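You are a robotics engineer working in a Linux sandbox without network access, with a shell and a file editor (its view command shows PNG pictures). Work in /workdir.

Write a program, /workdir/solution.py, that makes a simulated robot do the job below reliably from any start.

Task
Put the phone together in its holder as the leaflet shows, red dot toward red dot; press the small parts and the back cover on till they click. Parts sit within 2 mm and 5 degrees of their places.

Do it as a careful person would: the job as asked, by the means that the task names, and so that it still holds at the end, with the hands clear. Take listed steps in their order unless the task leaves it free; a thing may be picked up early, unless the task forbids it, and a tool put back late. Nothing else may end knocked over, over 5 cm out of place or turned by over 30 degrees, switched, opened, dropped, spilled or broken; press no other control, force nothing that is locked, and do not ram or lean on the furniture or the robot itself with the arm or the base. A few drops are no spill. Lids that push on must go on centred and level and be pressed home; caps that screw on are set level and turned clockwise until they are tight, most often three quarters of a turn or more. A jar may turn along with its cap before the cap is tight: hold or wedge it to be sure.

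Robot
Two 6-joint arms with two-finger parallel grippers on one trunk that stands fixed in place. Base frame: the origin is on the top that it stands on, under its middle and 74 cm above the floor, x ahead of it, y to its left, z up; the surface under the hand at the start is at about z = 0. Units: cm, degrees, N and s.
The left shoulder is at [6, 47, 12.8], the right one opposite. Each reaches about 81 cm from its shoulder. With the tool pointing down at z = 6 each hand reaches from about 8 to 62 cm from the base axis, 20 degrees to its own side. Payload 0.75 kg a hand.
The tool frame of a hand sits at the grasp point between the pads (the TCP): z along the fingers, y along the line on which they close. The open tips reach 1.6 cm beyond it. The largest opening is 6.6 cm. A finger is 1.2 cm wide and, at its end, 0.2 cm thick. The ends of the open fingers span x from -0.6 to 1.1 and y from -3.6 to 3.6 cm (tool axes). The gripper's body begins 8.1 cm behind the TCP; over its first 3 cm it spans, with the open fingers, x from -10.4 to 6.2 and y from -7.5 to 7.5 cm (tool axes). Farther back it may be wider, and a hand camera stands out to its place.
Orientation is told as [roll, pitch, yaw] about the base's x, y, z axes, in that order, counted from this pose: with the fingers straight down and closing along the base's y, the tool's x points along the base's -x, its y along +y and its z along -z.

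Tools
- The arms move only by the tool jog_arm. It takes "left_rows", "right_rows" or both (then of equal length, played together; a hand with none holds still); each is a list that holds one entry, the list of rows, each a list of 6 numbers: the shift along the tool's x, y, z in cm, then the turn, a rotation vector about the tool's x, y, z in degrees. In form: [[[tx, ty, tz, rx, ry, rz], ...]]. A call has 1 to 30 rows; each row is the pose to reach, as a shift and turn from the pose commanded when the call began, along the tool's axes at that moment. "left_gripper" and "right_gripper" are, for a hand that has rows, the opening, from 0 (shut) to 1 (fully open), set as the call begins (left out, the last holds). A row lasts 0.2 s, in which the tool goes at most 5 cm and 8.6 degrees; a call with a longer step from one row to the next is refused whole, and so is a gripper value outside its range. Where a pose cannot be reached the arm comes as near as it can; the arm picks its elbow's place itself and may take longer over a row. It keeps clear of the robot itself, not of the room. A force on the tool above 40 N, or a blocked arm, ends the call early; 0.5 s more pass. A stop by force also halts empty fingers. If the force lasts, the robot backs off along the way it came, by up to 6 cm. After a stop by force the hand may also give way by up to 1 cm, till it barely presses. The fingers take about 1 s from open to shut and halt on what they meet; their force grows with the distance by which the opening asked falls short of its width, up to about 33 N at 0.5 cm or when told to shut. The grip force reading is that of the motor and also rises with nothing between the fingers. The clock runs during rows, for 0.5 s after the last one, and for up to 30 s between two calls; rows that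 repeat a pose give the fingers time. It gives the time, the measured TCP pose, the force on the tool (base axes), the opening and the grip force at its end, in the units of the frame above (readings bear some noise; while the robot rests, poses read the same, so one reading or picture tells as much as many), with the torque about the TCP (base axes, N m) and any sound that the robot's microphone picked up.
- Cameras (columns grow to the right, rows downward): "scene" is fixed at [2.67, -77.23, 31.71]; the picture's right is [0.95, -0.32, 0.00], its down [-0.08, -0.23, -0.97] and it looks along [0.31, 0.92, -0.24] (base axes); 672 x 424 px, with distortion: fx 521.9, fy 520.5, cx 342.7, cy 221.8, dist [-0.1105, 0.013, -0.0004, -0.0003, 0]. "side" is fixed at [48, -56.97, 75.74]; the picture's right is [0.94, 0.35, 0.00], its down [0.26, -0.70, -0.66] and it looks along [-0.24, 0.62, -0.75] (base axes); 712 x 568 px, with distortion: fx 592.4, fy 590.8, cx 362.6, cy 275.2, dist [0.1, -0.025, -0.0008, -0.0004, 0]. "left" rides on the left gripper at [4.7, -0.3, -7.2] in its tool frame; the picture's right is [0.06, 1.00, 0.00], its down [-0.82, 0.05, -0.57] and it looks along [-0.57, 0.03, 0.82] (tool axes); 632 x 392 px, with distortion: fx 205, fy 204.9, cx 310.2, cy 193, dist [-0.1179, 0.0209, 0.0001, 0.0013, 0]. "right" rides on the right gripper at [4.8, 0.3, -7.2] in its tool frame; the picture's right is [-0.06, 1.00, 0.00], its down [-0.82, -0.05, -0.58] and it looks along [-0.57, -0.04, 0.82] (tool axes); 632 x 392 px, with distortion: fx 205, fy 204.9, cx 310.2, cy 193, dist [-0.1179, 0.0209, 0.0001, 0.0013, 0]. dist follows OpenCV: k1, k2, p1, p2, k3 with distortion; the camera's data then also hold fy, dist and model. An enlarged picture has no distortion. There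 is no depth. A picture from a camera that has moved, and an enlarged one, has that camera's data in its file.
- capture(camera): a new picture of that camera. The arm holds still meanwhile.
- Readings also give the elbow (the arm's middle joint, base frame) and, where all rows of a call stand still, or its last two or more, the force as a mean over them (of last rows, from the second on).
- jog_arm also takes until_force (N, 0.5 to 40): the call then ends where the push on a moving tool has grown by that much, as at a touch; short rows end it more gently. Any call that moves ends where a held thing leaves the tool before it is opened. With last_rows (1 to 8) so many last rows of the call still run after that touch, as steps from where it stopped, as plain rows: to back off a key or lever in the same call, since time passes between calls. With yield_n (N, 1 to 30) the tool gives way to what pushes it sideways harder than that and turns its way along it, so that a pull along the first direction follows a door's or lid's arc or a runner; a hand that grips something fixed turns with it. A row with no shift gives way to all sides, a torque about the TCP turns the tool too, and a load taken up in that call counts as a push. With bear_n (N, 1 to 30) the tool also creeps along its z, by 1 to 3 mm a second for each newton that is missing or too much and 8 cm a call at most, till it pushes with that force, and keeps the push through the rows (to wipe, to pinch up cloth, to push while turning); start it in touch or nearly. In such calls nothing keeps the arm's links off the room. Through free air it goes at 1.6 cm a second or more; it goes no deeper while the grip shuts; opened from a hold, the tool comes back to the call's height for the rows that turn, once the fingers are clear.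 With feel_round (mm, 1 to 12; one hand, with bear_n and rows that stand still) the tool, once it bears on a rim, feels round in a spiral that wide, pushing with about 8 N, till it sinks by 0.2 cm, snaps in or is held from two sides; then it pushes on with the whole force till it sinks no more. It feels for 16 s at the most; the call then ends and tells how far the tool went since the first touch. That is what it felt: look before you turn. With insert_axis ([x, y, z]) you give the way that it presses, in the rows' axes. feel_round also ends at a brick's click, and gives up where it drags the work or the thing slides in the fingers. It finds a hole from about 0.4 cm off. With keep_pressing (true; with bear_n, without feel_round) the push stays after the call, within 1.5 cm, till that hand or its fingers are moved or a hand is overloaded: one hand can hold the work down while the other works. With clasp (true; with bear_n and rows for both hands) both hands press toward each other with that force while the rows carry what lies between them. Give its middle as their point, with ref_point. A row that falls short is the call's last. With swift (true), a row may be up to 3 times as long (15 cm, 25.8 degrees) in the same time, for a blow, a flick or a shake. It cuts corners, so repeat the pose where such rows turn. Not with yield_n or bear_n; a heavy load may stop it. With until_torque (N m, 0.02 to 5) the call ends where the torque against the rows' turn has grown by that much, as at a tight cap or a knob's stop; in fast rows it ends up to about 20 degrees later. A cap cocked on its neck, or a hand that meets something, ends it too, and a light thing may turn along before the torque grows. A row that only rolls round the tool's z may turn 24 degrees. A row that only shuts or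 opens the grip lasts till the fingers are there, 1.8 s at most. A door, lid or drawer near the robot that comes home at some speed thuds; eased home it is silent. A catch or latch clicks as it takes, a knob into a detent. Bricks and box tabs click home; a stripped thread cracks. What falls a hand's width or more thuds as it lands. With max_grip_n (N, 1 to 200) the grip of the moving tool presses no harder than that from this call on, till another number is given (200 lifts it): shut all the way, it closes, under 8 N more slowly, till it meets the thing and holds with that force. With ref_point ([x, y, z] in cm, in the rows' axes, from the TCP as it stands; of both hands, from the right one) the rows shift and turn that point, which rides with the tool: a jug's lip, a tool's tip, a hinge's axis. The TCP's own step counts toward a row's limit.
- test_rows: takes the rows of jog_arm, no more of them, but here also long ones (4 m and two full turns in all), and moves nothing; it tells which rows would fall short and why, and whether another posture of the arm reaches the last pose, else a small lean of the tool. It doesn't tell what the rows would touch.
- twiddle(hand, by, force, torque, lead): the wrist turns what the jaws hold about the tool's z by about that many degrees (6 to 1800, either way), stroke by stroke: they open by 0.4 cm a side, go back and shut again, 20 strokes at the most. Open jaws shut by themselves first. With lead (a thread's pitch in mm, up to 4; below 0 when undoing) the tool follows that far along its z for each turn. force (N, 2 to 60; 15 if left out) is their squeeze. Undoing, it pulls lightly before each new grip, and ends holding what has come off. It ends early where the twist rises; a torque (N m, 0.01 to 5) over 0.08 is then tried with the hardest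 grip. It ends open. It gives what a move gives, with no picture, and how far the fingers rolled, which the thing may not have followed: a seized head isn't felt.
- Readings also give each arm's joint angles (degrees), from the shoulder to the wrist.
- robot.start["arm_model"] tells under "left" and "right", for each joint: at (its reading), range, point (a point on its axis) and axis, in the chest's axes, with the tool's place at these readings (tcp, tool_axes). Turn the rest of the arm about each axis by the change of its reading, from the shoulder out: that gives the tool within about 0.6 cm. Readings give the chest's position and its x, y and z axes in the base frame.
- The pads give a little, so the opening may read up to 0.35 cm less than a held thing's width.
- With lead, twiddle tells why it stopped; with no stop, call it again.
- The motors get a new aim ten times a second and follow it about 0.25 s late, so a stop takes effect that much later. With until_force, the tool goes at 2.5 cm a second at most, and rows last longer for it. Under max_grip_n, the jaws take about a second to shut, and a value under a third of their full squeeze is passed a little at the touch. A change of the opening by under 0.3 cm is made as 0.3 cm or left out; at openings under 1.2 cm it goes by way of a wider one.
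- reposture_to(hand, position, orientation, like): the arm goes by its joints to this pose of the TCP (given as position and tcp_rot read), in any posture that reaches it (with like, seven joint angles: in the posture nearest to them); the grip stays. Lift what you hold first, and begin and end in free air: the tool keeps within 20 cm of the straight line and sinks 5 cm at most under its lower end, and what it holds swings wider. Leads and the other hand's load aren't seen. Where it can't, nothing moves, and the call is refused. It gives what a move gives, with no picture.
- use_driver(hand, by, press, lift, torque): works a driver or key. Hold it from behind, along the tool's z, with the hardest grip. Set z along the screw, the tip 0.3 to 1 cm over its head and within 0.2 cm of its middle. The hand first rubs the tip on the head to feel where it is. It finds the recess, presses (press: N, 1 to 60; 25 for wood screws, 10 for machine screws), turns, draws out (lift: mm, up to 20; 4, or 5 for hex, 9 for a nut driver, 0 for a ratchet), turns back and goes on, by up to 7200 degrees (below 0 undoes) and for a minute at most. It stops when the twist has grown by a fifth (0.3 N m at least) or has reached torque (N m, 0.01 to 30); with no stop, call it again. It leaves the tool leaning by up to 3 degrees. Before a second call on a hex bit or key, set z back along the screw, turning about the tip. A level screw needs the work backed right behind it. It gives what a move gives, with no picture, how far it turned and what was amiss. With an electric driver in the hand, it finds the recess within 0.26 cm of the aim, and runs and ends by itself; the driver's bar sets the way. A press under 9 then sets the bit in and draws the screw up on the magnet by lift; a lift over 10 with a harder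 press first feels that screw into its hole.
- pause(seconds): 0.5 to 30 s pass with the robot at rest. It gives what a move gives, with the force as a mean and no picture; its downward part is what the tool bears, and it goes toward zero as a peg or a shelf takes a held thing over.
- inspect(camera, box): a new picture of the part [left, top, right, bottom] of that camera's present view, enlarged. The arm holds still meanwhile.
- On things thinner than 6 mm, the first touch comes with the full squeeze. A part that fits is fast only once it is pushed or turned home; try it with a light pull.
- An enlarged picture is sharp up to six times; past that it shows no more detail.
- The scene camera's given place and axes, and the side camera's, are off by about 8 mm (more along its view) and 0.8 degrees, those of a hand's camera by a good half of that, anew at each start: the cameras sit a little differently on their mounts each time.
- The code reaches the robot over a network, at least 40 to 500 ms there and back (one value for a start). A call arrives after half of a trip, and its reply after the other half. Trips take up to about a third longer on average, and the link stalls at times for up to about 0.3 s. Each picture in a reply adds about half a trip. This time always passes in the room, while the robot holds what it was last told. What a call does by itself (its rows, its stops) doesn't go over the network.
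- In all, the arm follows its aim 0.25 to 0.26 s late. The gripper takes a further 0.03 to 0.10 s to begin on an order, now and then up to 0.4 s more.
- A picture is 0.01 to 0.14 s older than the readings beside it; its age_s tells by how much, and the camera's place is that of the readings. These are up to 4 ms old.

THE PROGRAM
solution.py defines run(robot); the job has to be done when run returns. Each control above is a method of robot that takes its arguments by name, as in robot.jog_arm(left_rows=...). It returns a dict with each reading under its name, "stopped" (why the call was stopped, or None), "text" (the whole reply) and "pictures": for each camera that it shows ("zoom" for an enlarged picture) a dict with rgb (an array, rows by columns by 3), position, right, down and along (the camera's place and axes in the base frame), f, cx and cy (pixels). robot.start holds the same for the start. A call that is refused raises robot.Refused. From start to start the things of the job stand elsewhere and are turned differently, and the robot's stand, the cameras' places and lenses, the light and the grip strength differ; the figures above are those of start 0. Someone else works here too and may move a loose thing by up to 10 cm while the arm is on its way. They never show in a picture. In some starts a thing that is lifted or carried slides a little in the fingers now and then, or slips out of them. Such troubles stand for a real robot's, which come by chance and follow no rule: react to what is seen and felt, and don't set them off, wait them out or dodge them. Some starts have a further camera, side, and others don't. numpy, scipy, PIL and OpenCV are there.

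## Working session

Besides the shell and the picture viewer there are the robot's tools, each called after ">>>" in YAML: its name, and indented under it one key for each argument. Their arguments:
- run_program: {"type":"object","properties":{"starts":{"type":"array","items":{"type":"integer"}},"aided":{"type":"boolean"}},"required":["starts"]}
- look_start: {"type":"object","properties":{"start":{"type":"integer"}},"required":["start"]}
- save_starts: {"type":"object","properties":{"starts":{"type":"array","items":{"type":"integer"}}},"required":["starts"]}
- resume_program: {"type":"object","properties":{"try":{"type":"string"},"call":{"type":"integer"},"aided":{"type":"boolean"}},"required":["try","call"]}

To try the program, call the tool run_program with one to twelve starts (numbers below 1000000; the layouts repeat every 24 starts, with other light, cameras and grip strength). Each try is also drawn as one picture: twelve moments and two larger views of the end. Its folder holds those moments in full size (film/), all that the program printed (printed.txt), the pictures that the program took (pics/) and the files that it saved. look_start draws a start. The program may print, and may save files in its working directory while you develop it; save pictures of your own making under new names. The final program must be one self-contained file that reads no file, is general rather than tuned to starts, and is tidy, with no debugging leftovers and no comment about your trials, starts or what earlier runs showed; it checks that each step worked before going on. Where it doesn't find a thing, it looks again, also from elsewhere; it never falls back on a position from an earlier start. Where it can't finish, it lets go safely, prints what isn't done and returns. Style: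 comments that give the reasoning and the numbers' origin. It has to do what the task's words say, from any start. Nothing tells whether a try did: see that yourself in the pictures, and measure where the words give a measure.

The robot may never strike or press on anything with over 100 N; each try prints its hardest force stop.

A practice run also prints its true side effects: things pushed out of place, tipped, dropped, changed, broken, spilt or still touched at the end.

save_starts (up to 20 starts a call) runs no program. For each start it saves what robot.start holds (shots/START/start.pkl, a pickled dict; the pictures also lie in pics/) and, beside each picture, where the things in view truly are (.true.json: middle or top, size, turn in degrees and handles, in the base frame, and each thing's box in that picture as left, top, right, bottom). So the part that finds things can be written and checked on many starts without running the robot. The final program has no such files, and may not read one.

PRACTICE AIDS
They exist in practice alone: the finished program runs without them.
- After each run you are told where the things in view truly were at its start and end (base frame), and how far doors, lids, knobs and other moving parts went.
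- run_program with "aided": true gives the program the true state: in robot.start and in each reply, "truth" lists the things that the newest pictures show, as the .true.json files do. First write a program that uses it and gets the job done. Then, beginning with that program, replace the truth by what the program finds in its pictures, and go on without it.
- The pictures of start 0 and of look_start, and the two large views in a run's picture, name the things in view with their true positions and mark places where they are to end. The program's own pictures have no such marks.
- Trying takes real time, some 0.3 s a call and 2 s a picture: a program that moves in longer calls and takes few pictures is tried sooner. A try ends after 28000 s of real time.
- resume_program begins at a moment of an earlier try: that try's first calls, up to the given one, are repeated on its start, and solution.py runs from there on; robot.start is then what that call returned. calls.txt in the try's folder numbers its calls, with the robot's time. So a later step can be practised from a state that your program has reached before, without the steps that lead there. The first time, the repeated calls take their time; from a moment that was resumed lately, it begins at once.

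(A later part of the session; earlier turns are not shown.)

```bash
cd /workdir/dev; cat src/a_geom.py src/b_edges.py
```

```text
import copy
import re
from dataclasses import dataclass

import cv2
import numpy as np
from scipy.spatial.transform import Rotation

inv = np.linalg.inv


# ---------------------------------------------------------------- poses (4 x 4, cm, degrees)

def pose(x=0.0, y=0.0, z=0.0, yaw=0.0):
    """A level pose."""
    return twist([x, y, z, 0, 0, yaw])


def twist(v):
    """The pose of a shift (cm) and a rotation vector (degrees)."""
    T = np.eye(4)
    T[:3, :3] = cv2.Rodrigues(np.radians(np.asarray(v[3:], float)))[0]
    T[:3, 3] = v[:3]
    return T


def untwist(T):
    return np.r_[T[:3, 3], Rotation.from_matrix(T[:3, :3]).as_rotvec(degrees=True)]


def frame_of(position, axes):
    """A pose from a place and three axes, which the readings give rounded."""
    T = np.eye(4)
    T[:3, :3] = Rotation.from_matrix(np.array(axes, float).T).as_matrix()
    T[:3, 3] = position
    return T


def apply(T, points):
    return np.asarray(points, float) @ T[:3, :3].T + T[:3, 3]


def yaw_of(T):
    return np.degrees(np.arctan2(T[1, 0], T[0, 0]))


def tilt_of(T):
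    return np.degrees(np.arccos(min(1.0, abs(T[2, 2]))))


def wrap(angle, period=360):
    return (angle + period / 2) % period - period / 2


# A hand with its fingers straight down and closing along y.
DOWN = np.diag([-1.0, 1.0, -1.0, 1.0])


# ---------------------------------------------------------------- edge models

# How the inside of an outline differs from its outside, as a direction in RGB. Only the sign along
# this direction is used, so the light's brightness and colour do not matter. ANY takes every step.
BLUE = np.array([-1.0, 0.0, 1.0]) / np.sqrt(2)
LIGHT = np.ones(3) / np.sqrt(3)
RED = np.array([2.0, -1.0, -1.0]) / np.sqrt(6)
GREEN = np.array([-1.0, 2.0, -1.0]) / np.sqrt(6)
WARM, DARK, ANY = -BLUE, -LIGHT, np.zeros(3)
GRAIN = 6.0  # grey levels: smaller steps are the camera's noise


def spread_over(length, step):
    count = int(np.ceil(length / step - 0.05))
    return (np.arange(count) + 0.5) / max(count, 1)


class Outline:
    """A rectangle with round corners (a circle where they meet), as points on its edge.

    z is one height, or two for an upright side: the height of the edge that shows on the sides
    that face the camera, and on the others. That is (foot, top) for a block, (top, foot) for a pit.
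    """

    def __init__(self, x, y, length, width, radius, z, contrast, step=0.1, corners=True):
        a, b = length / 2 - radius, width / 2 - radius
        spots, normals = [], []
        for k, (cx, cy, run) in enumerate([(a, b, b), (-a, b, a), (-a, -b, b), (a, -b, a)]):
            n = np.array([np.cos(k * np.pi / 2), np.sin(k * np.pi / 2)])
            for s in spread_over(2 * run, step):
                spots.append([cx, cy] + radius * n + 2 * run * s * np.array([n[1], -n[0]]))
                normals.append(n)
            for s in spread_over(radius * np.pi / 2 if corners else 0, step):
                n = np.array([np.cos((k + s) * np.pi / 2), np.sin((k + s) * np.pi / 2)])
                spots.append([cx, cy] + radius * n)
                normals.append(n)
        spots, count = np.array(spots) + [x, y], len(spots)
        self.near, self.far = (np.c_[spots, np.full(count, height)] for height in np.resize(z, 2))
        self.along = np.cross([0, 0, 1.0], np.c_[normals, np.zeros(count)])
        self.contrast = np.tile(contrast, (count, 1))


class Edge:
    """A straight edge that, seen from above, has the thing on its left."""

    def __init__(self, start, end, contrast, step=0.1):
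        run = np.subtract(end, start)
        self.near = self.far = start + np.outer(spread_over(np.linalg.norm(run), step), run)
        self.along = np.tile(run / np.linalg.norm(run), (len(self.far), 1))
        self.contrast = np.tile(contrast, (len(self.far), 1))


class Shape:
    """A rigid thing: its outlines, and boxes (x, y, length, width, foot, top) that hide others."""

    def __init__(self, outlines, boxes=()):
        self.near, self.far, self.along, self.contrast = (
            np.vstack([getattr(outline, name) for outline in outlines])
            for name in ("near", "far", "along", "contrast"))
        self.outward = np.cross(self.along, [0, 0, 1.0])
        self.half, self.top = np.abs(self.far[:, :2]).max(0), self.far[:, 2].max()
        boxes = np.reshape(boxes, (-1, 6))
        self.low = np.c_[boxes[:, :2] - boxes[:, 2:4] / 2, boxes[:, 4]]
        self.high = np.c_[boxes[:, :2] + boxes[:, 2:4] / 2, boxes[:, 5]]

    def hides(self, eye, points, margin):
        """Which points lie behind a box, seen from eye; all in this shape's own frame."""
        ray = eye - points + 1e-9
        grow = np.outer(margin, [1, 1, 0]) - 0.015  # a box does not hide its own edges
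        hidden = np.zeros(len(points), bool)
        for low, high in zip(self.low, self.high):
            t0, t1 = ((low - grow - points) / ray).T, ((high + grow - points) / ray).T
            enter, leave = np.maximum.reduce(np.minimum(t0, t1)), np.minimum.reduce(np.maximum(t0, t1))
            hidden |= (enter < leave) & (leave > 0) & (enter < 1)
        return hidden


class Thing:
    """A thing and where it is, counted from its base: another thing, an arm or the table (None).

    home is where it is expected, play how far it may be from there (3 in cm, 3 in degrees), local
    the newest measurement, and share how much of its outline that measurement found.
    """

    def __init__(self, name, shape, base=None, home=None, play=None):
        self.name, self.shape, self.share = name, shape, 0.0
        self.put(base, home, play)

    def put(self, base, home, play=None):
        self.base, self.home, self.local, self.play = base, home, home, play

    @property
    def pose(self):
        return self.local if self.base is None else self.base.pose @ self.local

    @property
    def stack(self):
        """The thing and all that carries it, down to a board, the holder or an arm."""
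        if isinstance(self.base, Thing):
            return [self, *self.base.stack]
        return [self] if self.base is None else [self, self.base]

    @property
    def site(self):
        return self.stack[-1]

    def corners(self, margin):
        return rectangle(self.pose, *self.shape.half + margin)


def rectangle(T, half_length, half_width):
    return apply(T, [[i * half_length, j * half_width, 0] for i in (1, -1) for j in (1, -1)])


# ---------------------------------------------------------------- pictures

class View:
    """An enlarged picture, which has no distortion, and the pose that its camera is taken to have."""

    def __init__(self, picture, camera):
        self.rgb = np.asarray(picture["rgb"])[..., :3].astype(np.float32)
        self.f, self.centre = picture["f"], np.array([picture["cx"], picture["cy"]])
        self.pose = camera
        self.size = np.array(self.rgb.shape[1::-1])
        self.masked = np.zeros(self.rgb.shape[:2], np.uint8)

    def without(self, things):
        """This view with the outlines of these things masked."""
        view, cover = copy.copy(self), np.zeros_like(self.masked)
        for thing in things:
            shape = thing.shape
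            pixels = self.project(apply(thing.pose, np.vstack([shape.near, shape.far, shape.far * [1, 1, 0]])))
            cv2.fillConvexPoly(cover, cv2.convexHull(np.clip(pixels, -9999, 9999).astype(np.int32)), 1)
        view.masked = self.masked | cv2.dilate(cover, np.ones((7, 7), np.uint8))
        return view

    def local(self, points):
        return (points - self.pose[:3, 3]) @ self.pose[:3, :3]

    def project(self, points):
        local = self.local(points)
        return self.centre + self.f * local[..., :2] / np.maximum(local[..., 2:], 0.1)

    def colours(self, pixels):
        pixels = pixels.astype(np.float32)
        return cv2.remap(self.rgb, pixels[..., 0], pixels[..., 1], cv2.INTER_LINEAR,
                         borderMode=cv2.BORDER_REPLICATE)

    def free(self, pixels):
        """Which pixels lie in the picture and not on the fingers."""
        inside = ((pixels > 3) & (pixels < self.size - 4)).all(-1)
        u, v = np.moveaxis(np.where(inside[..., None], pixels, 0).round().astype(int), -1, 0)
        return inside & (self.masked[v, u] == 0)

    def edges(self, things, others=()):
        """The visible edge points of things: place, direction, contrast and the thing's index."""
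        found, eye = [], self.pose[:3, 3]
        for index, thing in enumerate(things):
            shape, T = thing.shape, thing.pose
            facing = ((apply(inv(T), eye) - shape.far) * shape.outward).sum(1) > 0
            points = apply(T, np.where(facing[:, None], shape.near, shape.far))
            found.append((points, shape.along @ T[:3, :3].T, shape.contrast, np.full(len(points), index)))
        points, along, contrast, owner = (np.concatenate(column) for column in zip(*found))
        keep = self.free(self.project(points))
        for index, thing in enumerate([*things, *others]):
            back, margin = inv(thing.pose), 0.03 * (owner[keep] != index)
            keep[keep] = ~thing.shape.hides(apply(back, eye), apply(back, points[keep]), margin)
        return points[keep], along[keep], contrast[keep], owner[keep]

    def across(self, points, along):
        """The pixels of edge points and their outward normals in the picture."""
        pixels = self.project(points)
        step = self.project(points + 0.01 * along) - pixels
        step /= np.linalg.norm(step, axis=1, keepdims=True) + 1e-12
        return pixels, np.c_[-step[:, 1], step[:, 0]]

    def steps(self, pixels, normals, contrast, reach):
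        """Where within reach (pixels) along each normal the colour steps most, and how strongly."""
        if not len(pixels):
            return np.zeros(0), np.zeros(0)
        offsets = np.arange(-reach.max() - 2.5, reach.max() + 2.6, 0.5)
        line = pixels[:, None] + offsets[:, None] * normals[:, None]
        side = np.c_[normals[:, 1], -normals[:, 0]][:, None]
        profile = sum(self.colours(line + s * side) for s in (-1.2, 0, 1.2)) / 3
        fall = (profile[:, :-4] + profile[:, 1:-3] - profile[:, 3:-1] - profile[:, 4:]) / 2
        strength = np.where(contrast.any(1)[:, None], np.einsum("nkc,nc->nk", fall, contrast),
                            np.linalg.norm(fall, axis=2))
        offsets, middle, reach = offsets[3:-3], strength[:, 1:-1], reach[:, None]
        peak = (middle >= strength[:, :-2]) & (middle > strength[:, 2:]) & (np.abs(offsets) < reach + 1)
        worth = np.where(peak & self.free(line[:, 3:-3]), np.sqrt(np.maximum(middle, 0)), 0)
        best = (worth * np.exp(-0.5 * (offsets / reach) ** 2)).argmax(1)
        row = np.arange(len(best))
        left, mid, right = (strength[row, best + i] for i in range(3))
        fine = 0.25 * (left - right) / np.minimum(left - 2 * mid + right, -1e-6)
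        return offsets[best] + np.clip(fine, -0.5, 0.5), worth[row, best] ** 2

    def match(self, things, others, reach):
        """For each visible edge point: its place and owner, how far the picture's edge lies off it
        (cm, within reach), that edge's strength, how a shift of the point counts, and a pixel's size."""
        points, along, contrast, owner = self.edges(things, others)
        pixels, normals = self.across(points, along)
        local = self.local(points)
        pixel = np.maximum(local[:, 2], 2) / self.f
        offset, strength = self.steps(pixels, normals, contrast, np.clip(reach / pixel, 2, 40))
        pull = np.c_[normals, -(normals * local[:, :2]).sum(1) / local[:, 2]] @ self.pose[:3, :3].T
        return points, owner, offset * pixel, strength, pull, pixel


def fit(views, things, loose, reaches, others=()):
    """Moves the loose things so that the outlines of things fall on the edges in the views.

    loose gives for each thing that may move its play and the frame, in its own, that this play
    counts in. others only hide. reaches holds the search widths in cm, coarse to fine. Returns
    the share of the visible edge points that were found in the end.
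    """
    prior = np.diag(1 / np.square(np.concatenate([play for play, _ in loose.values()])))
    carries = np.array([[base in thing.stack for thing in things] for base in loose])
    for reach in reaches:
        matches = [view.match(things, others, reach) for view in views]
        points, owner, offset, strength, pull, pixel = (np.concatenate(column) for column in zip(*matches))
        slopes, so_far = [], []
        for carried, (thing, (_, pivot)) in zip(carries, loose.items()):
            T = thing.pose @ pivot
            turn = np.radians(np.cross(points - T[:3, 3], pull))
            slopes.append(np.c_[pull @ T[:3, :3], turn @ T[:3, :3]] * carried[owner, None])
            so_far.append(untwist(inv(thing.home @ pivot) @ thing.local @ pivot))
        J, so_far = np.hstack(slopes), np.concatenate(so_far)
        # An edge is good to a third of a pixel and the outlines to 0.1 mm. Some 16 neighbouring
        # points share such an error, so together they count for one.
        scatter = np.hypot(pixel / 3, 0.01)
        trust = np.clip((strength - GRAIN) / (3 * GRAIN), 0, 1) / (16 * scatter ** 2 + (reach / 4) ** 2)
        change = np.zeros(len(prior))
        for width in reach * np.geomspace(1.5, 0.35, 5):
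            weight = trust * np.maximum(0, 1 - ((offset - J @ change) / np.maximum(width, 3 * scatter)) ** 2) ** 2
            change = np.linalg.solve(J.T @ (weight[:, None] * J) + prior, J.T @ (weight * offset) - prior @ so_far)
        for move, (thing, (_, pivot)) in zip(change.reshape(-1, 6), loose.items()):
            thing.local = thing.local @ pivot @ twist(move) @ inv(pivot)
    found = (np.abs(offset - J @ change) < 2.5 * scatter) & (strength > GRAIN)
    for index, thing in enumerate(things):
        thing.share = found[owner == index].sum() / max(12, (owner == index).sum())
    return found.sum() / max(12, len(found))
```

```bash
cd /workdir/dev; cat src/c_arm.py
```

```text
# ---------------------------------------------------------------- the arms

# The hand frame sits midway between the fingertips' ends, z up and y along the closing line. The
# tips reach 1.6 cm beyond the TCP and span the tool's x from -0.6 to 1.1 cm.
TIPS = DOWN @ pose(x=-0.25, z=-1.6)
FULL_OPENING = 6.6
SQUEEZE = 15  # N: ample for parts of a few grams
# From shoulder to wrist the straight arm measures 60.6 cm. Fine work keeps the elbow bent by 35
# degrees, plain moves by 25.
EASY_STRETCH, FULL_STRETCH = 57.8, 59.2
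STIFFNESS = np.array([4.4, 4.4, 4.4, 1.5, 1.5, 1.5])  # N m a degree, measured by pressing on the table


def finger(side, opening, length):
    """The silhouette of a fingertip as the hand camera sees it, in the hand frame.

    It runs down the outer edge on the camera's side, round the 1.0 x 0.16 cm end and up the far
    inner edge. The slopes were measured in pictures at several openings.
    """
    corners = np.array([[-0.5 - 0.201 * length, 0.157 + 0.456 * length, length],
                        [-0.5, 0.157, 0], [-0.5, 0, 0], [0.5, 0, 0],
                        [0.5 + 0.346 * length, 0.096 * length, length]])
    return (corners + [0, opening / 2 - 0.009, 0]) * [1, side, 1]


def fingers(opening):
    edges = []
    for side in (1, -1):
        corners = finger(side, opening, 2.0)[::side]
        edges += [Edge(a, b, DARK, 0.08) for a, b in zip(corners, corners[1:])]
    return Shape(edges)


def lowest(hand):
    """The height of the fingertips' lowest corner."""
    return apply(hand, [[0.5, 0, 0], [-0.5, 0, 0]])[:, 2].min()


class Chain:
    """An arm's six joints, from the model that the robot gives."""

    JOINTS = [0, 1, 3, 4, 5, 6]  # the third of the seven is fixed

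    def __init__(self, model, chest):
        self.at = np.array(model["at"])[self.JOINTS]
        self.points = apply(chest, model["point"])[self.JOINTS]
        axes = np.array(model["axis"])[self.JOINTS] @ chest[:3, :3].T
        self.axes = axes / np.linalg.norm(axes, axis=1, keepdims=True)
        self.hand = chest @ frame_of(model["tcp"], model["tool_axes"]) @ TIPS
        self.shoulder, self.wrist = self.points[1], apply(inv(self.hand), self.points[4])

    def forward(self, joints):
        """The hand's pose, and how it shifts (cm) and turns (degrees) per degree of each joint."""
        T, axes, points = np.eye(4), [], []
        for axis, point, angle in zip(self.axes, self.points, joints - self.at):
            axes.append(T[:3, :3] @ axis)
            points.append(apply(T, point))
            T = T @ pose(*point) @ twist([0, 0, 0, *axis * angle]) @ pose(*-point)
        T = T @ self.hand
        return T, np.c_[np.radians(np.cross(axes, T[:3, 3] - points)), axes].T

    def solve(self, goal, joints):
        for _ in range(30):
            T, slopes = self.forward(joints)
            miss = np.r_[goal[:3, 3] - T[:3, 3], untwist(goal @ inv(T))[3:]]
            step = np.linalg.lstsq(slopes, miss, rcond=1e-4)[0]
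            joints = joints + step * min(1, 20 / (np.abs(step).max() + 1e-9))
            if np.abs(miss).max() < 1e-4:
                break
        return joints


class Trouble(Exception):
    """A step did not work out."""


class Link:
    """The robot's controls; it keeps the newest readings and whether a catch was heard to take."""

    def __init__(self, robot):
        self.robot, self.reading, self.clicked, self.calm = robot, robot.start, False, True

    def call(self, control, **arguments):
        try:
            reply = getattr(self.robot, control)(**arguments)
        except self.robot.Refused as refusal:
            raise Trouble(f"{control} was refused: {refusal}") from None
        if "left_position" in reply:
            self.reading, self.calm = reply, control == "pause"
        # A catch snaps as it takes and pops as it comes undone.
        for sound in re.findall("snap|click|pop", str(reply.get("heard"))):
            self.clicked = sound != "pop"
        return reply

    def rest(self):
        """Waits for the wrist to stop swinging; a picture brings no readings of its own."""
        if not self.calm:
            self.call("pause", seconds=0.5)


class Arm:
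    """An arm with its hand camera. Goals are true poses of the hand frame in the world.

    The readings come from the motors and are off by millimetres and degrees. Each look at known
    things measures that error (shift and turn), which then holds near that pose.
    """

    def __init__(self, link, side):
        start = link.robot.start
        self.link, self.side, self.sign = link, side, 1 if side == "left" else -1
        model = start["arm_model"][side]
        self.chain = Chain(model, pose(*np.subtract(self.reading("position"), model["tcp"])))
        self.lens = start["pictures"][side]
        camera = frame_of(self.lens["position"], [self.lens[k] for k in ("right", "down", "along")])
        self.mount = inv(self.read) @ camera
        self.shift, self.turn, self.errors = np.zeros(3), np.eye(4), {}
        self.command, self.toggle, self.landed, self.bias = self.read, 0, False, np.zeros((2, 3))

    # ---- readings

    def reading(self, name):
        return self.link.reading[f"{self.side}_{name}"]

    @property
    def read(self):
        T = pose(*self.reading("position"))
        T[:3, :3] = Rotation.from_euler("xyz", self.reading("tcp_rot"), degrees=True).as_matrix()
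        return T @ DOWN @ TIPS

    @property
    def pose(self):
        return self.to_true(self.read)

    @property
    def joints(self):
        """The joint angles, refined by the pose, which is given with more digits."""
        joints, read = np.array(self.reading("joint angles"))[Chain.JOINTS], self.read
        T, slopes = self.chain.forward(joints)
        miss = np.r_[read[:3, 3] - T[:3, 3], untwist(read @ inv(T))[3:]]
        # The readings scatter by 0.03 degrees for a joint, 0.01 cm and 0.05 degrees for the pose.
        noise = np.diag(np.square([0.01] * 3 + [0.05] * 3)) / 0.03 ** 2
        return joints + slopes.T @ np.linalg.solve(slopes @ slopes.T + noise, miss)

    def to_true(self, read):
        return pose(*read[:3, 3] + self.shift) @ self.turn @ pose(*-read[:3, 3]) @ read

    def to_read(self, true):
        return pose(*true[:3, 3] - self.shift) @ inv(self.turn) @ pose(*-true[:3, 3]) @ true

    def correct(self, views, site):
        """Takes in that a site appears away from its home in these views: it is the hand that is off."""
        back, site.local = site.home @ inv(site.local), site.home
        read, true = self.read, back @ self.pose
        self.shift = true[:3, 3] - read[:3, 3]
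        self.turn = frame_of([0, 0, 0], read[:3, :3] @ true[:3, :3].T)
        self.errors.setdefault(site.name, []).append((true, self.shift, self.turn))
        for view in views:
            view.pose = back @ view.pose

    def recall(self, site, goal):
        """Takes up the error that was measured nearest to goal; a degree of lean counts as 2 mm."""
        def distance(sample):
            return np.linalg.norm(sample[0][:3, 3] - goal[:3, 3]) + 11 * np.linalg.norm(sample[0][:3, 2] - goal[:3, 2])

        if site.name in self.errors:
            _, self.shift, self.turn = min(self.errors[site.name][::-1], key=distance)

    # ---- pictures

    def picture(self, points=None):
        """A picture enlarged to hold these points of the world, or the whole one."""
        self.link.rest()
        height, width = self.lens["rgb"].shape[:2]
        box = [0, 0, width, height]
        if points is not None:
            local = apply(inv(self.pose @ self.mount), points)
            flat = local[:, :2] / np.maximum(local[:, 2:], 0.5 * np.hypot(*local[:, :2].T)[:, None])
            k1, k2 = self.lens["dist"][:2]
            r2 = (flat ** 2).sum(1, keepdims=True)
            pixels = flat * (1 + k1 * r2 + k2 * r2 ** 2) * self.lens["f"]
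            pixels += [self.lens["cx"], self.lens["cy"]]
            # Below the fingertips, at two thirds of the height, the camera sees only the room.
            pixels = np.clip(pixels, 0, [width, 0.66 * height])
            low, high = pixels.min(0), pixels.max(0)
            half = np.clip(max((high - low) / [width, height]), 1 / 6, 1) * np.array([width, height]) / 2
            middle = np.clip((low + high) / 2, half, [width, height] - half)
            box = [int(round(v)) for v in (*middle - half, *middle + half)]
        reply = self.link.call("inspect", camera=self.side, box=box)
        view = View(reply["pictures"]["zoom"], self.pose @ self.mount)
        for side in (1, -1):
            # From 1.2 cm above its tip, a finger and the gripper fill the picture out to its side.
            corners = np.vstack([finger(side, self.reading("opening"), 1.2)[:-1],
                                 finger(side, self.reading("opening"), 8.0)[-1]])
            corners = np.vstack([corners, corners[[-1, 0]] + [0, 40 * side, 0]])
            outline = view.project(apply(self.pose, corners)).round().astype(np.int32)
            cv2.fillPoly(view.masked, [outline], 1)
        view.masked = cv2.dilate(view.masked, np.ones((7, 7), np.uint8))
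        return view

    def calibrate(self):
        """Finds the camera's true place on the hand from the fingertips in its pictures."""
        self.grip(FULL_OPENING)
        tips = np.vstack([finger(side, FULL_OPENING, 1.0) for side in (1, -1)])
        seen = Thing("fingers", fingers(self.reading("opening")), None, np.eye(4))
        for close, reaches in ((False, (1.5, 1, 0.6, 0.3, 0.15)), (True, (0.2, 0.1, 0.05, 0.03, 0.03))):
            view = self.picture(apply(self.pose @ seen.local, tips) if close else None)
            view.masked[:], view.pose = 0, self.mount
            # The mount is off by up to 1 cm along the camera's view, 0.5 cm across and 0.5 degrees.
            share = fit([view], [seen], {seen: ([1, 1, 2, 0.5, 0.5, 0.5], self.mount)}, reaches)
        self.mount = inv(seen.local) @ self.mount
        return share > 0.8

    # ---- moves

    def send(self, control, command, **arguments):
        stopped = self.link.call(control, **arguments)["stopped"]
        self.command = self.read if stopped else command
        if stopped:
            raise Trouble(f"the {self.side} arm was stopped: {stopped}")

    def play(self, commands, opening=None, **options):
        """Sends poses of the hand, as the readings count them, as rows."""
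        back = inv(self.command @ inv(TIPS))
        options[f"{self.side}_rows"] = [[untwist(back @ T @ inv(TIPS)).tolist() for T in commands]]
        if opening is not None:
            options[f"{self.side}_gripper"] = float(np.clip(opening / FULL_OPENING, 0, 1))
        self.send("jog_arm", commands[-1], **options)

    def grip(self, opening):
        self.play([self.command] * 3, opening, max_grip_n=SQUEEZE)

    def aim(self, command):
        """Sends a pose outright. Unlike rows, which count from the last command, it cannot drift."""
        tcp = command @ inv(TIPS) @ DOWN
        self.send("reposture_to", command, hand=self.side, position=tcp[:3, 3].tolist(),
                  orientation=Rotation.from_matrix(tcp[:3, :3]).as_euler("xyz", True).tolist(),
                  like=self.reading("joint angles"))

    def wound(self, T):
        """The wrist's turn for a pose: its yaw, counted from the direction of the arm."""
        outward = T[:2, 3] - self.chain.shoulder[:2]
        return wrap(yaw_of(T) - np.degrees(np.arctan2(outward[1], outward[0])))

    def stretch(self, goal):
        return np.linalg.norm(apply(self.to_read(goal), self.chain.wrist) - self.chain.shoulder)

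    def lean_for(self, goal, axis, stretch):
        """The least turn about an axis of the hand frame that brings goal within reach."""
        for angle in np.arange(0, 45, 0.5):
            for lean in (twist([0, 0, 0, *np.multiply(axis, sign * angle)]) for sign in (1, -1)):
                if self.stretch(goal @ lean) < stretch:
                    return lean
        raise Trouble(f"the {self.side} arm cannot reach {goal[:3, 3].round()}")

    def glide(self, command, step, opening=None):
        """Takes the command along a straight line, step cm and 7 degrees a row at most."""
        start = self.command
        # The wrist cannot turn through 180 degrees, so the hand takes the way that avoids it.
        winding = self.wound(command) - self.wound(start)
        turn = winding + wrap(yaw_of(command) - yaw_of(start) - winding)
        run = command[:3, 3] - start[:3, 3]
        lean = untwist(inv(pose(yaw=turn) @ start) @ command)[3:]
        count = int(np.ceil(max(np.linalg.norm(run) / step, (abs(turn) + np.linalg.norm(lean)) / 7, 1)))
        rows = [pose(*start[:3, 3] + s * run, s * turn) @ pose(*-start[:3, 3]) @ start
                @ twist([0, 0, 0, *s * lean]) for s in np.arange(1, count + 1) / count]
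        # A row's turn is a rotation vector from the call's start, so a call turns under 180 degrees.
        for first in range(0, count, 24):
            self.play(rows[first:first + 24] + rows[-1:] * 2 * (first + 24 >= count), opening)

    def lead(self, joints, change):
        """The command under which the joints, from where they are, go on by change (degrees).

        The command has to carry the arm's weight and then to overcome most of the friction; inside
        the friction a joint still creeps by about 4 % of its lead each second. The values were
        measured in free air. The shoulder's grow with the reach, which is its lift per degree.
        """
        lift = self.chain.forward(joints + change)[1][2, 1]
        sag = np.array([0, 1.3 * lift, -0.47, 0, -0.05, 0])
        rub = np.array([0.26, 0.2 - 0.4 * lift, 0.25, 0.05, 0.05, 0.15])
        return joints + change + sag + rub * np.tanh(change / 0.06)

    def travel(self, goal, step=3.0, opening=None):
        """A plain move, good to a few millimetres; the hand leans where it must to get there."""
        sideways = np.cross([0, 0, 1], goal[:3, 3] - self.chain.shoulder) @ goal[:3, :3]
        goal = goal @ self.lean_for(goal, sideways / np.linalg.norm(sideways), FULL_STRETCH)
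        joints = self.joints
        guess = joints + np.eye(6)[5] * (self.wound(self.to_read(goal)) - self.wound(self.read))
        change = self.chain.solve(self.to_read(goal), guess) - joints
        self.glide(self.chain.forward(self.lead(joints, change))[0], step, opening)

    def miss(self, goal):
        """The shift and turn that the fingertips lack to goal, in the base's axes."""
        target, read = self.to_read(goal), self.read
        return np.r_[target[:3, 3] - read[:3, 3], untwist(target @ inv(read))[3:]]

    def step(self, goal, gently):
        """A short move toward goal; gently, the big joints only creep and so stop at a touch.

        Every new command lands the loose wrist anew, with a scatter of about 0.6 mm at the tips,
        but one within 1.3 mm of the last is ignored. The shoulder has friction to spare, so its
        command takes turns being 1.1 mm high and low, which it does not follow.
        """
        joints = self.joints
        change = self.chain.solve(self.to_read(goal), joints) - joints
        slopes = self.chain.forward(joints)[1][[0, 1, 5, 2]]
        if gently:
            # The wrist makes up for the miss in x, y and yaw, and the shoulder for the height.
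            miss = self.miss(goal)[[0, 1, 5, 2]]
            shoulder = np.linalg.solve(slopes[:, [1, 3, 4, 5]], miss)[0]
            change[:3] = np.clip([change[0], shoulder, change[2] / 10], -0.03, [0.03, 0.07, 0.03])
            change[1] = max(change[1], 0.6 * shoulder)
            change[3:] = np.linalg.solve(slopes[:3, 3:], miss[:3])
            if self.landed:
                self.bias[self.toggle] += 0.35 * change[3:]
        else:
            self.bias = np.zeros((2, 3))
        self.toggle, self.landed = 1 - self.toggle, gently
        aim = self.lead(joints, change)
        aim[1] += 0.22 * (self.toggle - 0.5) / slopes[3, 1]
        aim[3:] += self.bias[self.toggle]
        self.aim(self.chain.forward(aim)[0])

    def settle(self, goal, across, up, turn=1.0, lane=None):
        """Brings the fingertips to goal within across (level) and up (cm) and turn (yaw, degrees).

        It steps till the wrist happens to land well. With a lane (cm) it goes gently: within that
        of the line to goal it keeps the command and lets the shoulder creep on. Returns whether it
        got there; it gives up where something under the hand stops it.
        """
        left, best, idle, self.landed = np.inf, np.inf, 0, False
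        for _ in range(120):
            miss = self.miss(goal)
            level, fall = np.hypot(*miss[:2]), abs(miss[2])
            if abs(miss[5]) < turn and level < across and fall < up:
                return True
            idle = (idle + 1) * (miss[2] < -up and fall > best - 0.02)
            best = min(best, fall) if idle else fall
            if idle > 12:
                break
            if lane and abs(miss[5]) < turn and level < lane and up < fall < left - 0.012:
                self.link.call("pause", seconds=float(np.clip(40 * fall, 1.5, 3)))
                left, self.landed = fall, False
            else:
                self.step(goal, bool(lane))
                left = np.inf
        return False

    def bearing(self, joints, force):
        """The command under which the hand, with its joints here, bears straight down with force (N).

        A command that simply lay lower would push sideways half as hard, since the wrist is softer
        than the shoulder. So each joint gets the lead that its own share of the load calls for.
        """
        share = -np.degrees(self.chain.forward(joints)[1][2]) / 100 / STIFFNESS
        return self.chain.forward(self.lead(joints, force * share))[0]

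    def bear(self, joints, *forces):
        self.play([self.bearing(joints, force) for force in forces])

    def push(self):
        """Bears down harder and harder till something clicks, then lets off."""
        joints = self.joints
        for force in range(4, 36, 3):  # push fits take up to 30 N, and the robot stops at 40
            self.bear(joints, force, force)
            if self.link.clicked:
                break
        self.bear(joints, 0.6 * force, 0.3 * force, 0)

    def drag(self, shift, force):
        """Bears down with force (N) and draws what is under the fingertips along by shift (cm, level)."""
        joints, way, pull = self.joints, shift / np.linalg.norm(shift), np.zeros(2)
        self.bear(joints, force, force, force)
        start = self.read[:2, 3]
        for _ in range(12):
            left = start + shift - self.read[:2, 3]
            if left @ way < 0.02 or self.link.clicked:
                break
            pull += 0.6 * left + 0.08 * way
            self.play([pose(*pull) @ self.bearing(joints, force)] * 2)
        # The sideways pull goes first, or it would draw the thing on as the weight comes off.
        self.bear(self.joints, force, force, force / 2, 0)
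```

```bash
cd /workdir/dev; cat src/d_models.py src/e_find.py
```

```text
# ---------------------------------------------------------------- the things

# All measures (cm) come from fitting these outlines to hand camera pictures from all sides. A
# part's x points to the red dot once it is in the phone.
SIGNS = (1, -1)
FOOT = -0.055  # the height of the face that a part rests on, in its own frame
PAD, PEDESTAL = 2.0, 1.4  # heights over the table: the holder's pad, the parts on their boards
FLOOR, WALL = 0.2, 0.78  # heights in the frame
PCB, FENCE = 0.065, 0.12  # a circuit board's thickness, and its sockets' height over it


def circle(x, y, diameter, z, contrast, step=0.1):
    return Outline(x, y, diameter, diameter, diameter / 2, z, contrast, step)


def block(length, width, height, *marks):
    """A small box with marks on its top. Its sides mirror what is round it, so they are left out."""
    return Shape([Outline(0, 0, length, width, 0, height, ANY, min(0.2, width / 12)), *marks],
                 [(0, 0, length, width, 0, height)])


def socket(x, y, length, width, contrast):
    return [Outline(x, y, length + 0.16, width + 0.16, 0.12, (PCB, PCB + FENCE), contrast, 0.12, False),
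            Outline(x, y, length, width, 0.05, (PCB + 0.11, PCB), -contrast, 0.12, False)]


def board(length, width):
    return Shape([Outline(0, 0, length, width, 0.85, (0.19, 0.4), BLUE, 0.4)])


STOPS = ([(i * 4.79, j * 3.53, 1.8, 0.615) for i in SIGNS for j in SIGNS]
         + [(i * 7.325, 0, 0.615, 3.6) for i in SIGNS])
HOLDER = Shape([Outline(0, 0, 15.32, 7.73, 0.1, (0.87, PAD), BLUE, 0.25, False),
                Outline(0, 0, 19.11, 10.33, 0.6, (0, 0.79), BLUE, 0.4, False),
                circle(8.626, 0, 1.28, 0.87, RED, 0.15),
                *[circle(i * 8.677, j * 4.285, 0.32, 1.0, DARK, 0.1) for i in SIGNS for j in SIGNS],
                *[Outline(x, y, a, b, 0, 2.337, ANY, 0.15, False) for x, y, a, b in STOPS],
                *[Outline(x, y, a - 0.4, b - 0.4, 0, 2.543, LIGHT, 0.15, False) for x, y, a, b in STOPS]],
               [(0, 0, 15.3, 7.7, 0.87, PAD), *[(x, y, a - 0.1, b - 0.1, PAD, 2.337) for x, y, a, b in STOPS]])

SHAPES = {
    "frame": Shape([Outline(0, 0, 14.03, 6.41, 0.95, (0.1, WALL), ANY, 0.2),
                    Outline(0, 0, 13.58, 5.955, 0.735, (WALL, FLOOR), LIGHT, 0.2),
                    Outline(-1.105, 0, 5.0, 4.2, 0, 0.213, DARK, 0.2),
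                    circle(4.606, 0, 1.29, 0.213, RED, 0.15),
                    *[Outline(x, 0, 0.2, 5.6, 0, (FLOOR, 0.54), DARK, 0.2, False) for x in (-4.512, 2.3)]],
                   [(0, 0, 13.4, 5.8, 0, FLOOR), *[(0, i * 3.09, 12.4, 0.22, 0, WALL) for i in SIGNS],
                    *[(i * 6.9, 0, 0.22, 4.8, 0, WALL) for i in SIGNS],
                    *[(x, 0, 0.16, 5.9, 0, 0.5) for x in (-4.512, 2.3)]]),
    "main board": Shape([Outline(0, 0, 4.29, 5.855, 0.7, (0.02, PCB), ANY, 0.15, False),
                         Outline(-0.945, -1.655, 1.3, 1.3, 0, 0.234, DARK),
                         Outline(0.354, -1.356, 0.9, 0.9, 0, 0.234, DARK),
                         Outline(-0.349, -1.597, 3.01, 2.0, 0, (PCB, 0.125), RED, 0.15),
                         Outline(-1.63, 0.296, 0.607, 1.01, 0, 0.135, WARM),
                         *socket(-0.987, 1.85, 1.673, 1.673, RED), *socket(0.914, 1.85, 1.372, 1.372, RED)],
                        [(0, 0, 4.29, 5.855, 0, PCB)]),
    "charging board": Shape([Outline(0, 0, 2.07, 5.866, 0.65, (0.02, PCB), ANY, 0.12, False),
                             Outline(0.545, 0.295, 0.607, 1.01, 0, 0.13, WARM),
                             Outline(-0.66, 0, 0.696, 0.886, 0.1, 0.27, WARM, 0.1, False),
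                             *socket(0.07, 1.603, 1.665, 1.07, WARM), *socket(0.07, -1.435, 1.665, 1.572, DARK)],
                            [(0, 0, 2.07, 5.866, 0, PCB)]),
    "large camera": block(1.61, 1.61, 0.313, circle(0, 0, 1.206, (0.313, 0.412), DARK)),
    "small camera": block(1.31, 1.31, 0.313, circle(0, 0, 0.981, (0.313, 0.412), DARK)),
    "shield": block(3.2, 2.2, 0.093, *[circle(0.46 * (i - 2.5), 0.6 * j, 0.13, 0.093, DARK, 0.12)
                                       for i in range(6) for j in (-1, 0, 1)]),
    "vibration motor": block(1.61, 1.01, 0.3, Outline(0, 0, 1.01, 0.606, 0.164, 0.3, -RED)),
    "loudspeaker": block(1.61, 1.51, 0.33, Outline(0, 0, 1.156, 1.057, 0.22, 0.33, LIGHT)),
    "battery": block(6.53, 5.874, 0.361, Outline(2.96, 0, 0.61, 5.874, 0, 0.361, WARM, 0.2),
                     Outline(1.654, 2.3, 1.5, 1.2, 0.42, 0.361, GREEN)),
    "connector strip": Shape([Outline(0, 0, 7.51, 1.01, 0, 0.025, WARM, 0.15),
                              *[Outline(i * 4.06, 0, 0.614, 1.01, 0, 0.038, ANY) for i in SIGNS]],
                             [(0, 0, 8.73, 1.01, -0.02, 0.025)]),
    "back cover": Shape([Outline(0, 0, 14.0, 6.385, 0.935, 0.075, ANY, 0.2),
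                         circle(3.606, 1.85, 1.607, 0.22, LIGHT), circle(3.606, 1.85, 1.13, 0.22, DARK),
                         circle(5.507, 1.85, 1.306, 0.22, LIGHT), circle(5.507, 1.85, 0.917, 0.22, DARK)],
                        [(0, 0, 14.0, 4.8, 0, 0.075), (0, 0, 12.4, 6.385, 0, 0.075),
                         (0, 0, 13.5, 5.9, 0, 0.075)]),
}

BOARDS = {"left": (21, 20), "right": (27, 20)}


@dataclass
class Step:
    """What there is to know about one part."""

    name: str
    board: str  # the board it lies on, and so the arm that fetches it
    slot: tuple  # its place on that board
    seat: str  # what it goes into
    place: tuple  # its place in that
    rim: float  # the height of the sides that the fingers take
    catch: float = 0  # how far above its place it rests till it is pressed; 0: it only lies there
    turned: bool = False  # the fingers close along its x, not its y


# The leaflet's order.
STEPS = [
    Step("frame", "left", (0.045, -5.2), "holder", (0, 0, PAD - FOOT), WALL),
    Step("main board", "left", (-6.585, 4.8), "frame", (4.593, 0, FLOOR - FOOT), PCB),
    Step("charging board", "right", (-10.82, 4.6), "frame", (-5.7, 0, FLOOR - FOOT), PCB),
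    Step("large camera", "left", (1.03, 4.79), "main board", (-0.987, 1.85, 0.105), 0.313, 0.12, True),
    Step("small camera", "left", (6.63, 4.79), "main board", (0.914, 1.85, 0.105), 0.313, 0.12),
    Step("shield", "right", (5.2, 7.0), "main board", (-0.345, -1.6, 0.253), 0.093, 0.12, True),
    Step("vibration motor", "right", (-5.4, 7.0), "charging board", (0.07, 1.603, 0.11), 0.3, 0.12),
    Step("loudspeaker", "right", (-5.4, 2.2), "charging board", (0.07, -1.435, 0.11), 0.33, 0.12),
    Step("battery", "right", (8.607, -5.615), "frame", (-1.106, 0, FLOOR - FOOT), 0.361),
    Step("connector strip", "right", (5.2, 2.2), "frame", (-1.093, 0.295, 0.66), 0.025, 0.12),
    Step("back cover", "right", (-5.2, -5.62), "frame", (0, 0, WALL - FOOT), 0.075, 0.15),
]


def likeliest_place(view, length, width, z, side):
    """Where a blue rectangle of this size lies at height z, as (score, level pose), or roughly so.

    The picture is laid flat on a grid; the score is the share of a band inside the rectangle's
    edge that is blue and of a band outside it that is not. side keeps to one half of the table.
    """
    cell = 0.5
    xs, ys = np.arange(-5, 65, cell), np.arange(-60, 60, cell)
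    grid = np.stack([*np.meshgrid(xs, ys, indexing="ij"), np.full((len(xs), len(ys)), z)], -1)
    pixels = view.project(grid)
    colour = view.colours(pixels)
    blue = (colour[..., 2] - colour[..., 0]) > 0.15 * colour.sum(-1) + 2
    flat = (np.where(blue, 1, -1) * view.free(pixels)).astype(np.float32)
    u, v = np.meshgrid(*[np.arange(-40, 41) * cell] * 2, indexing="ij")
    best = (-1, None)
    for yaw in range(-180, 0, 4):
        c, s = np.cos(np.radians(yaw)), np.sin(np.radians(yaw))
        out = np.maximum(np.abs(c * u + s * v) - length / 2, np.abs(c * v - s * u) - width / 2)
        bands = np.float32((out > -2) & (out < 0)) - np.float32((out > 0) & (out < 1.5))
        score = cv2.filter2D(flat, -1, bands, borderType=cv2.BORDER_CONSTANT) / np.abs(bands).sum()
        score[:, side * ys < 0] = -1
        i, j = np.unravel_index(score.argmax(), score.shape)
        if score[i, j] > best[0]:
            best = score[i, j], pose(xs[i], ys[j], 0, yaw)
    return best


def likely_poses(view, shape, around, span, count):
    """Level poses within span (cm) of around where a shape's edges run along edges in the picture.

    The picture is laid flat at the heights where a thing may lie: the table, a board's pedestals
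    and the phone. Directions are doubled angles, so light and dark count alike and clutter cancels.
    """
    cell = max(0.08, shape.half.max() / 30)
    arm = int(np.hypot(*shape.half) / cell) + 2
    steps = np.arange(-int(span / cell) - arm, int(span / cell) + arm + 1) * cell
    places = np.stack(np.meshgrid(around[0] + steps, around[1] + steps, indexing="ij"), -1)
    found = []
    for z in (0.2, PEDESTAL, PAD + 0.7):
        pixels = view.project(np.dstack([places, np.full(places.shape[:2], z + shape.top)]))
        gx, gy = np.gradient(cv2.GaussianBlur(view.colours(pixels), (0, 0), 1.0), axis=(0, 1))
        field = ((gx + 1j * gy) ** 2).sum(-1) / ((gx ** 2 + gy ** 2).sum(-1) + GRAIN ** 2 / 2)
        field = (field * view.free(pixels)).astype(np.complex64)
        for yaw in np.linspace(0, 360, int(np.pi * shape.half.max() / cell), endpoint=False):
            T, kernel = pose(yaw=yaw), np.zeros((2 * arm + 1,) * 2, np.complex64)
            cells = (apply(T, shape.far)[:, :2] / cell).round().astype(int) + arm
            np.add.at(kernel, tuple(cells.T), (apply(T, shape.outward) @ [1, 1j, 0]) ** 2 / len(cells))
            score = sum(cv2.filter2D(part(field).copy(), -1, part(kernel).copy()) for part in (np.real, np.imag))
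            score = score[arm:-arm, arm:-arm]
            i, j = np.unravel_index(score.argmax(), score.shape)
            found.append((score[i, j], pose(*places[i + arm, j + arm], z, yaw)))
    best = []
    for score, T in sorted(found, key=lambda candidate: -candidate[0]):
        if score > 0.2 and all(np.linalg.norm((T - other)[:2, 3]) > 1 for other in best):
            best.append(T)
    return best[:count]
```

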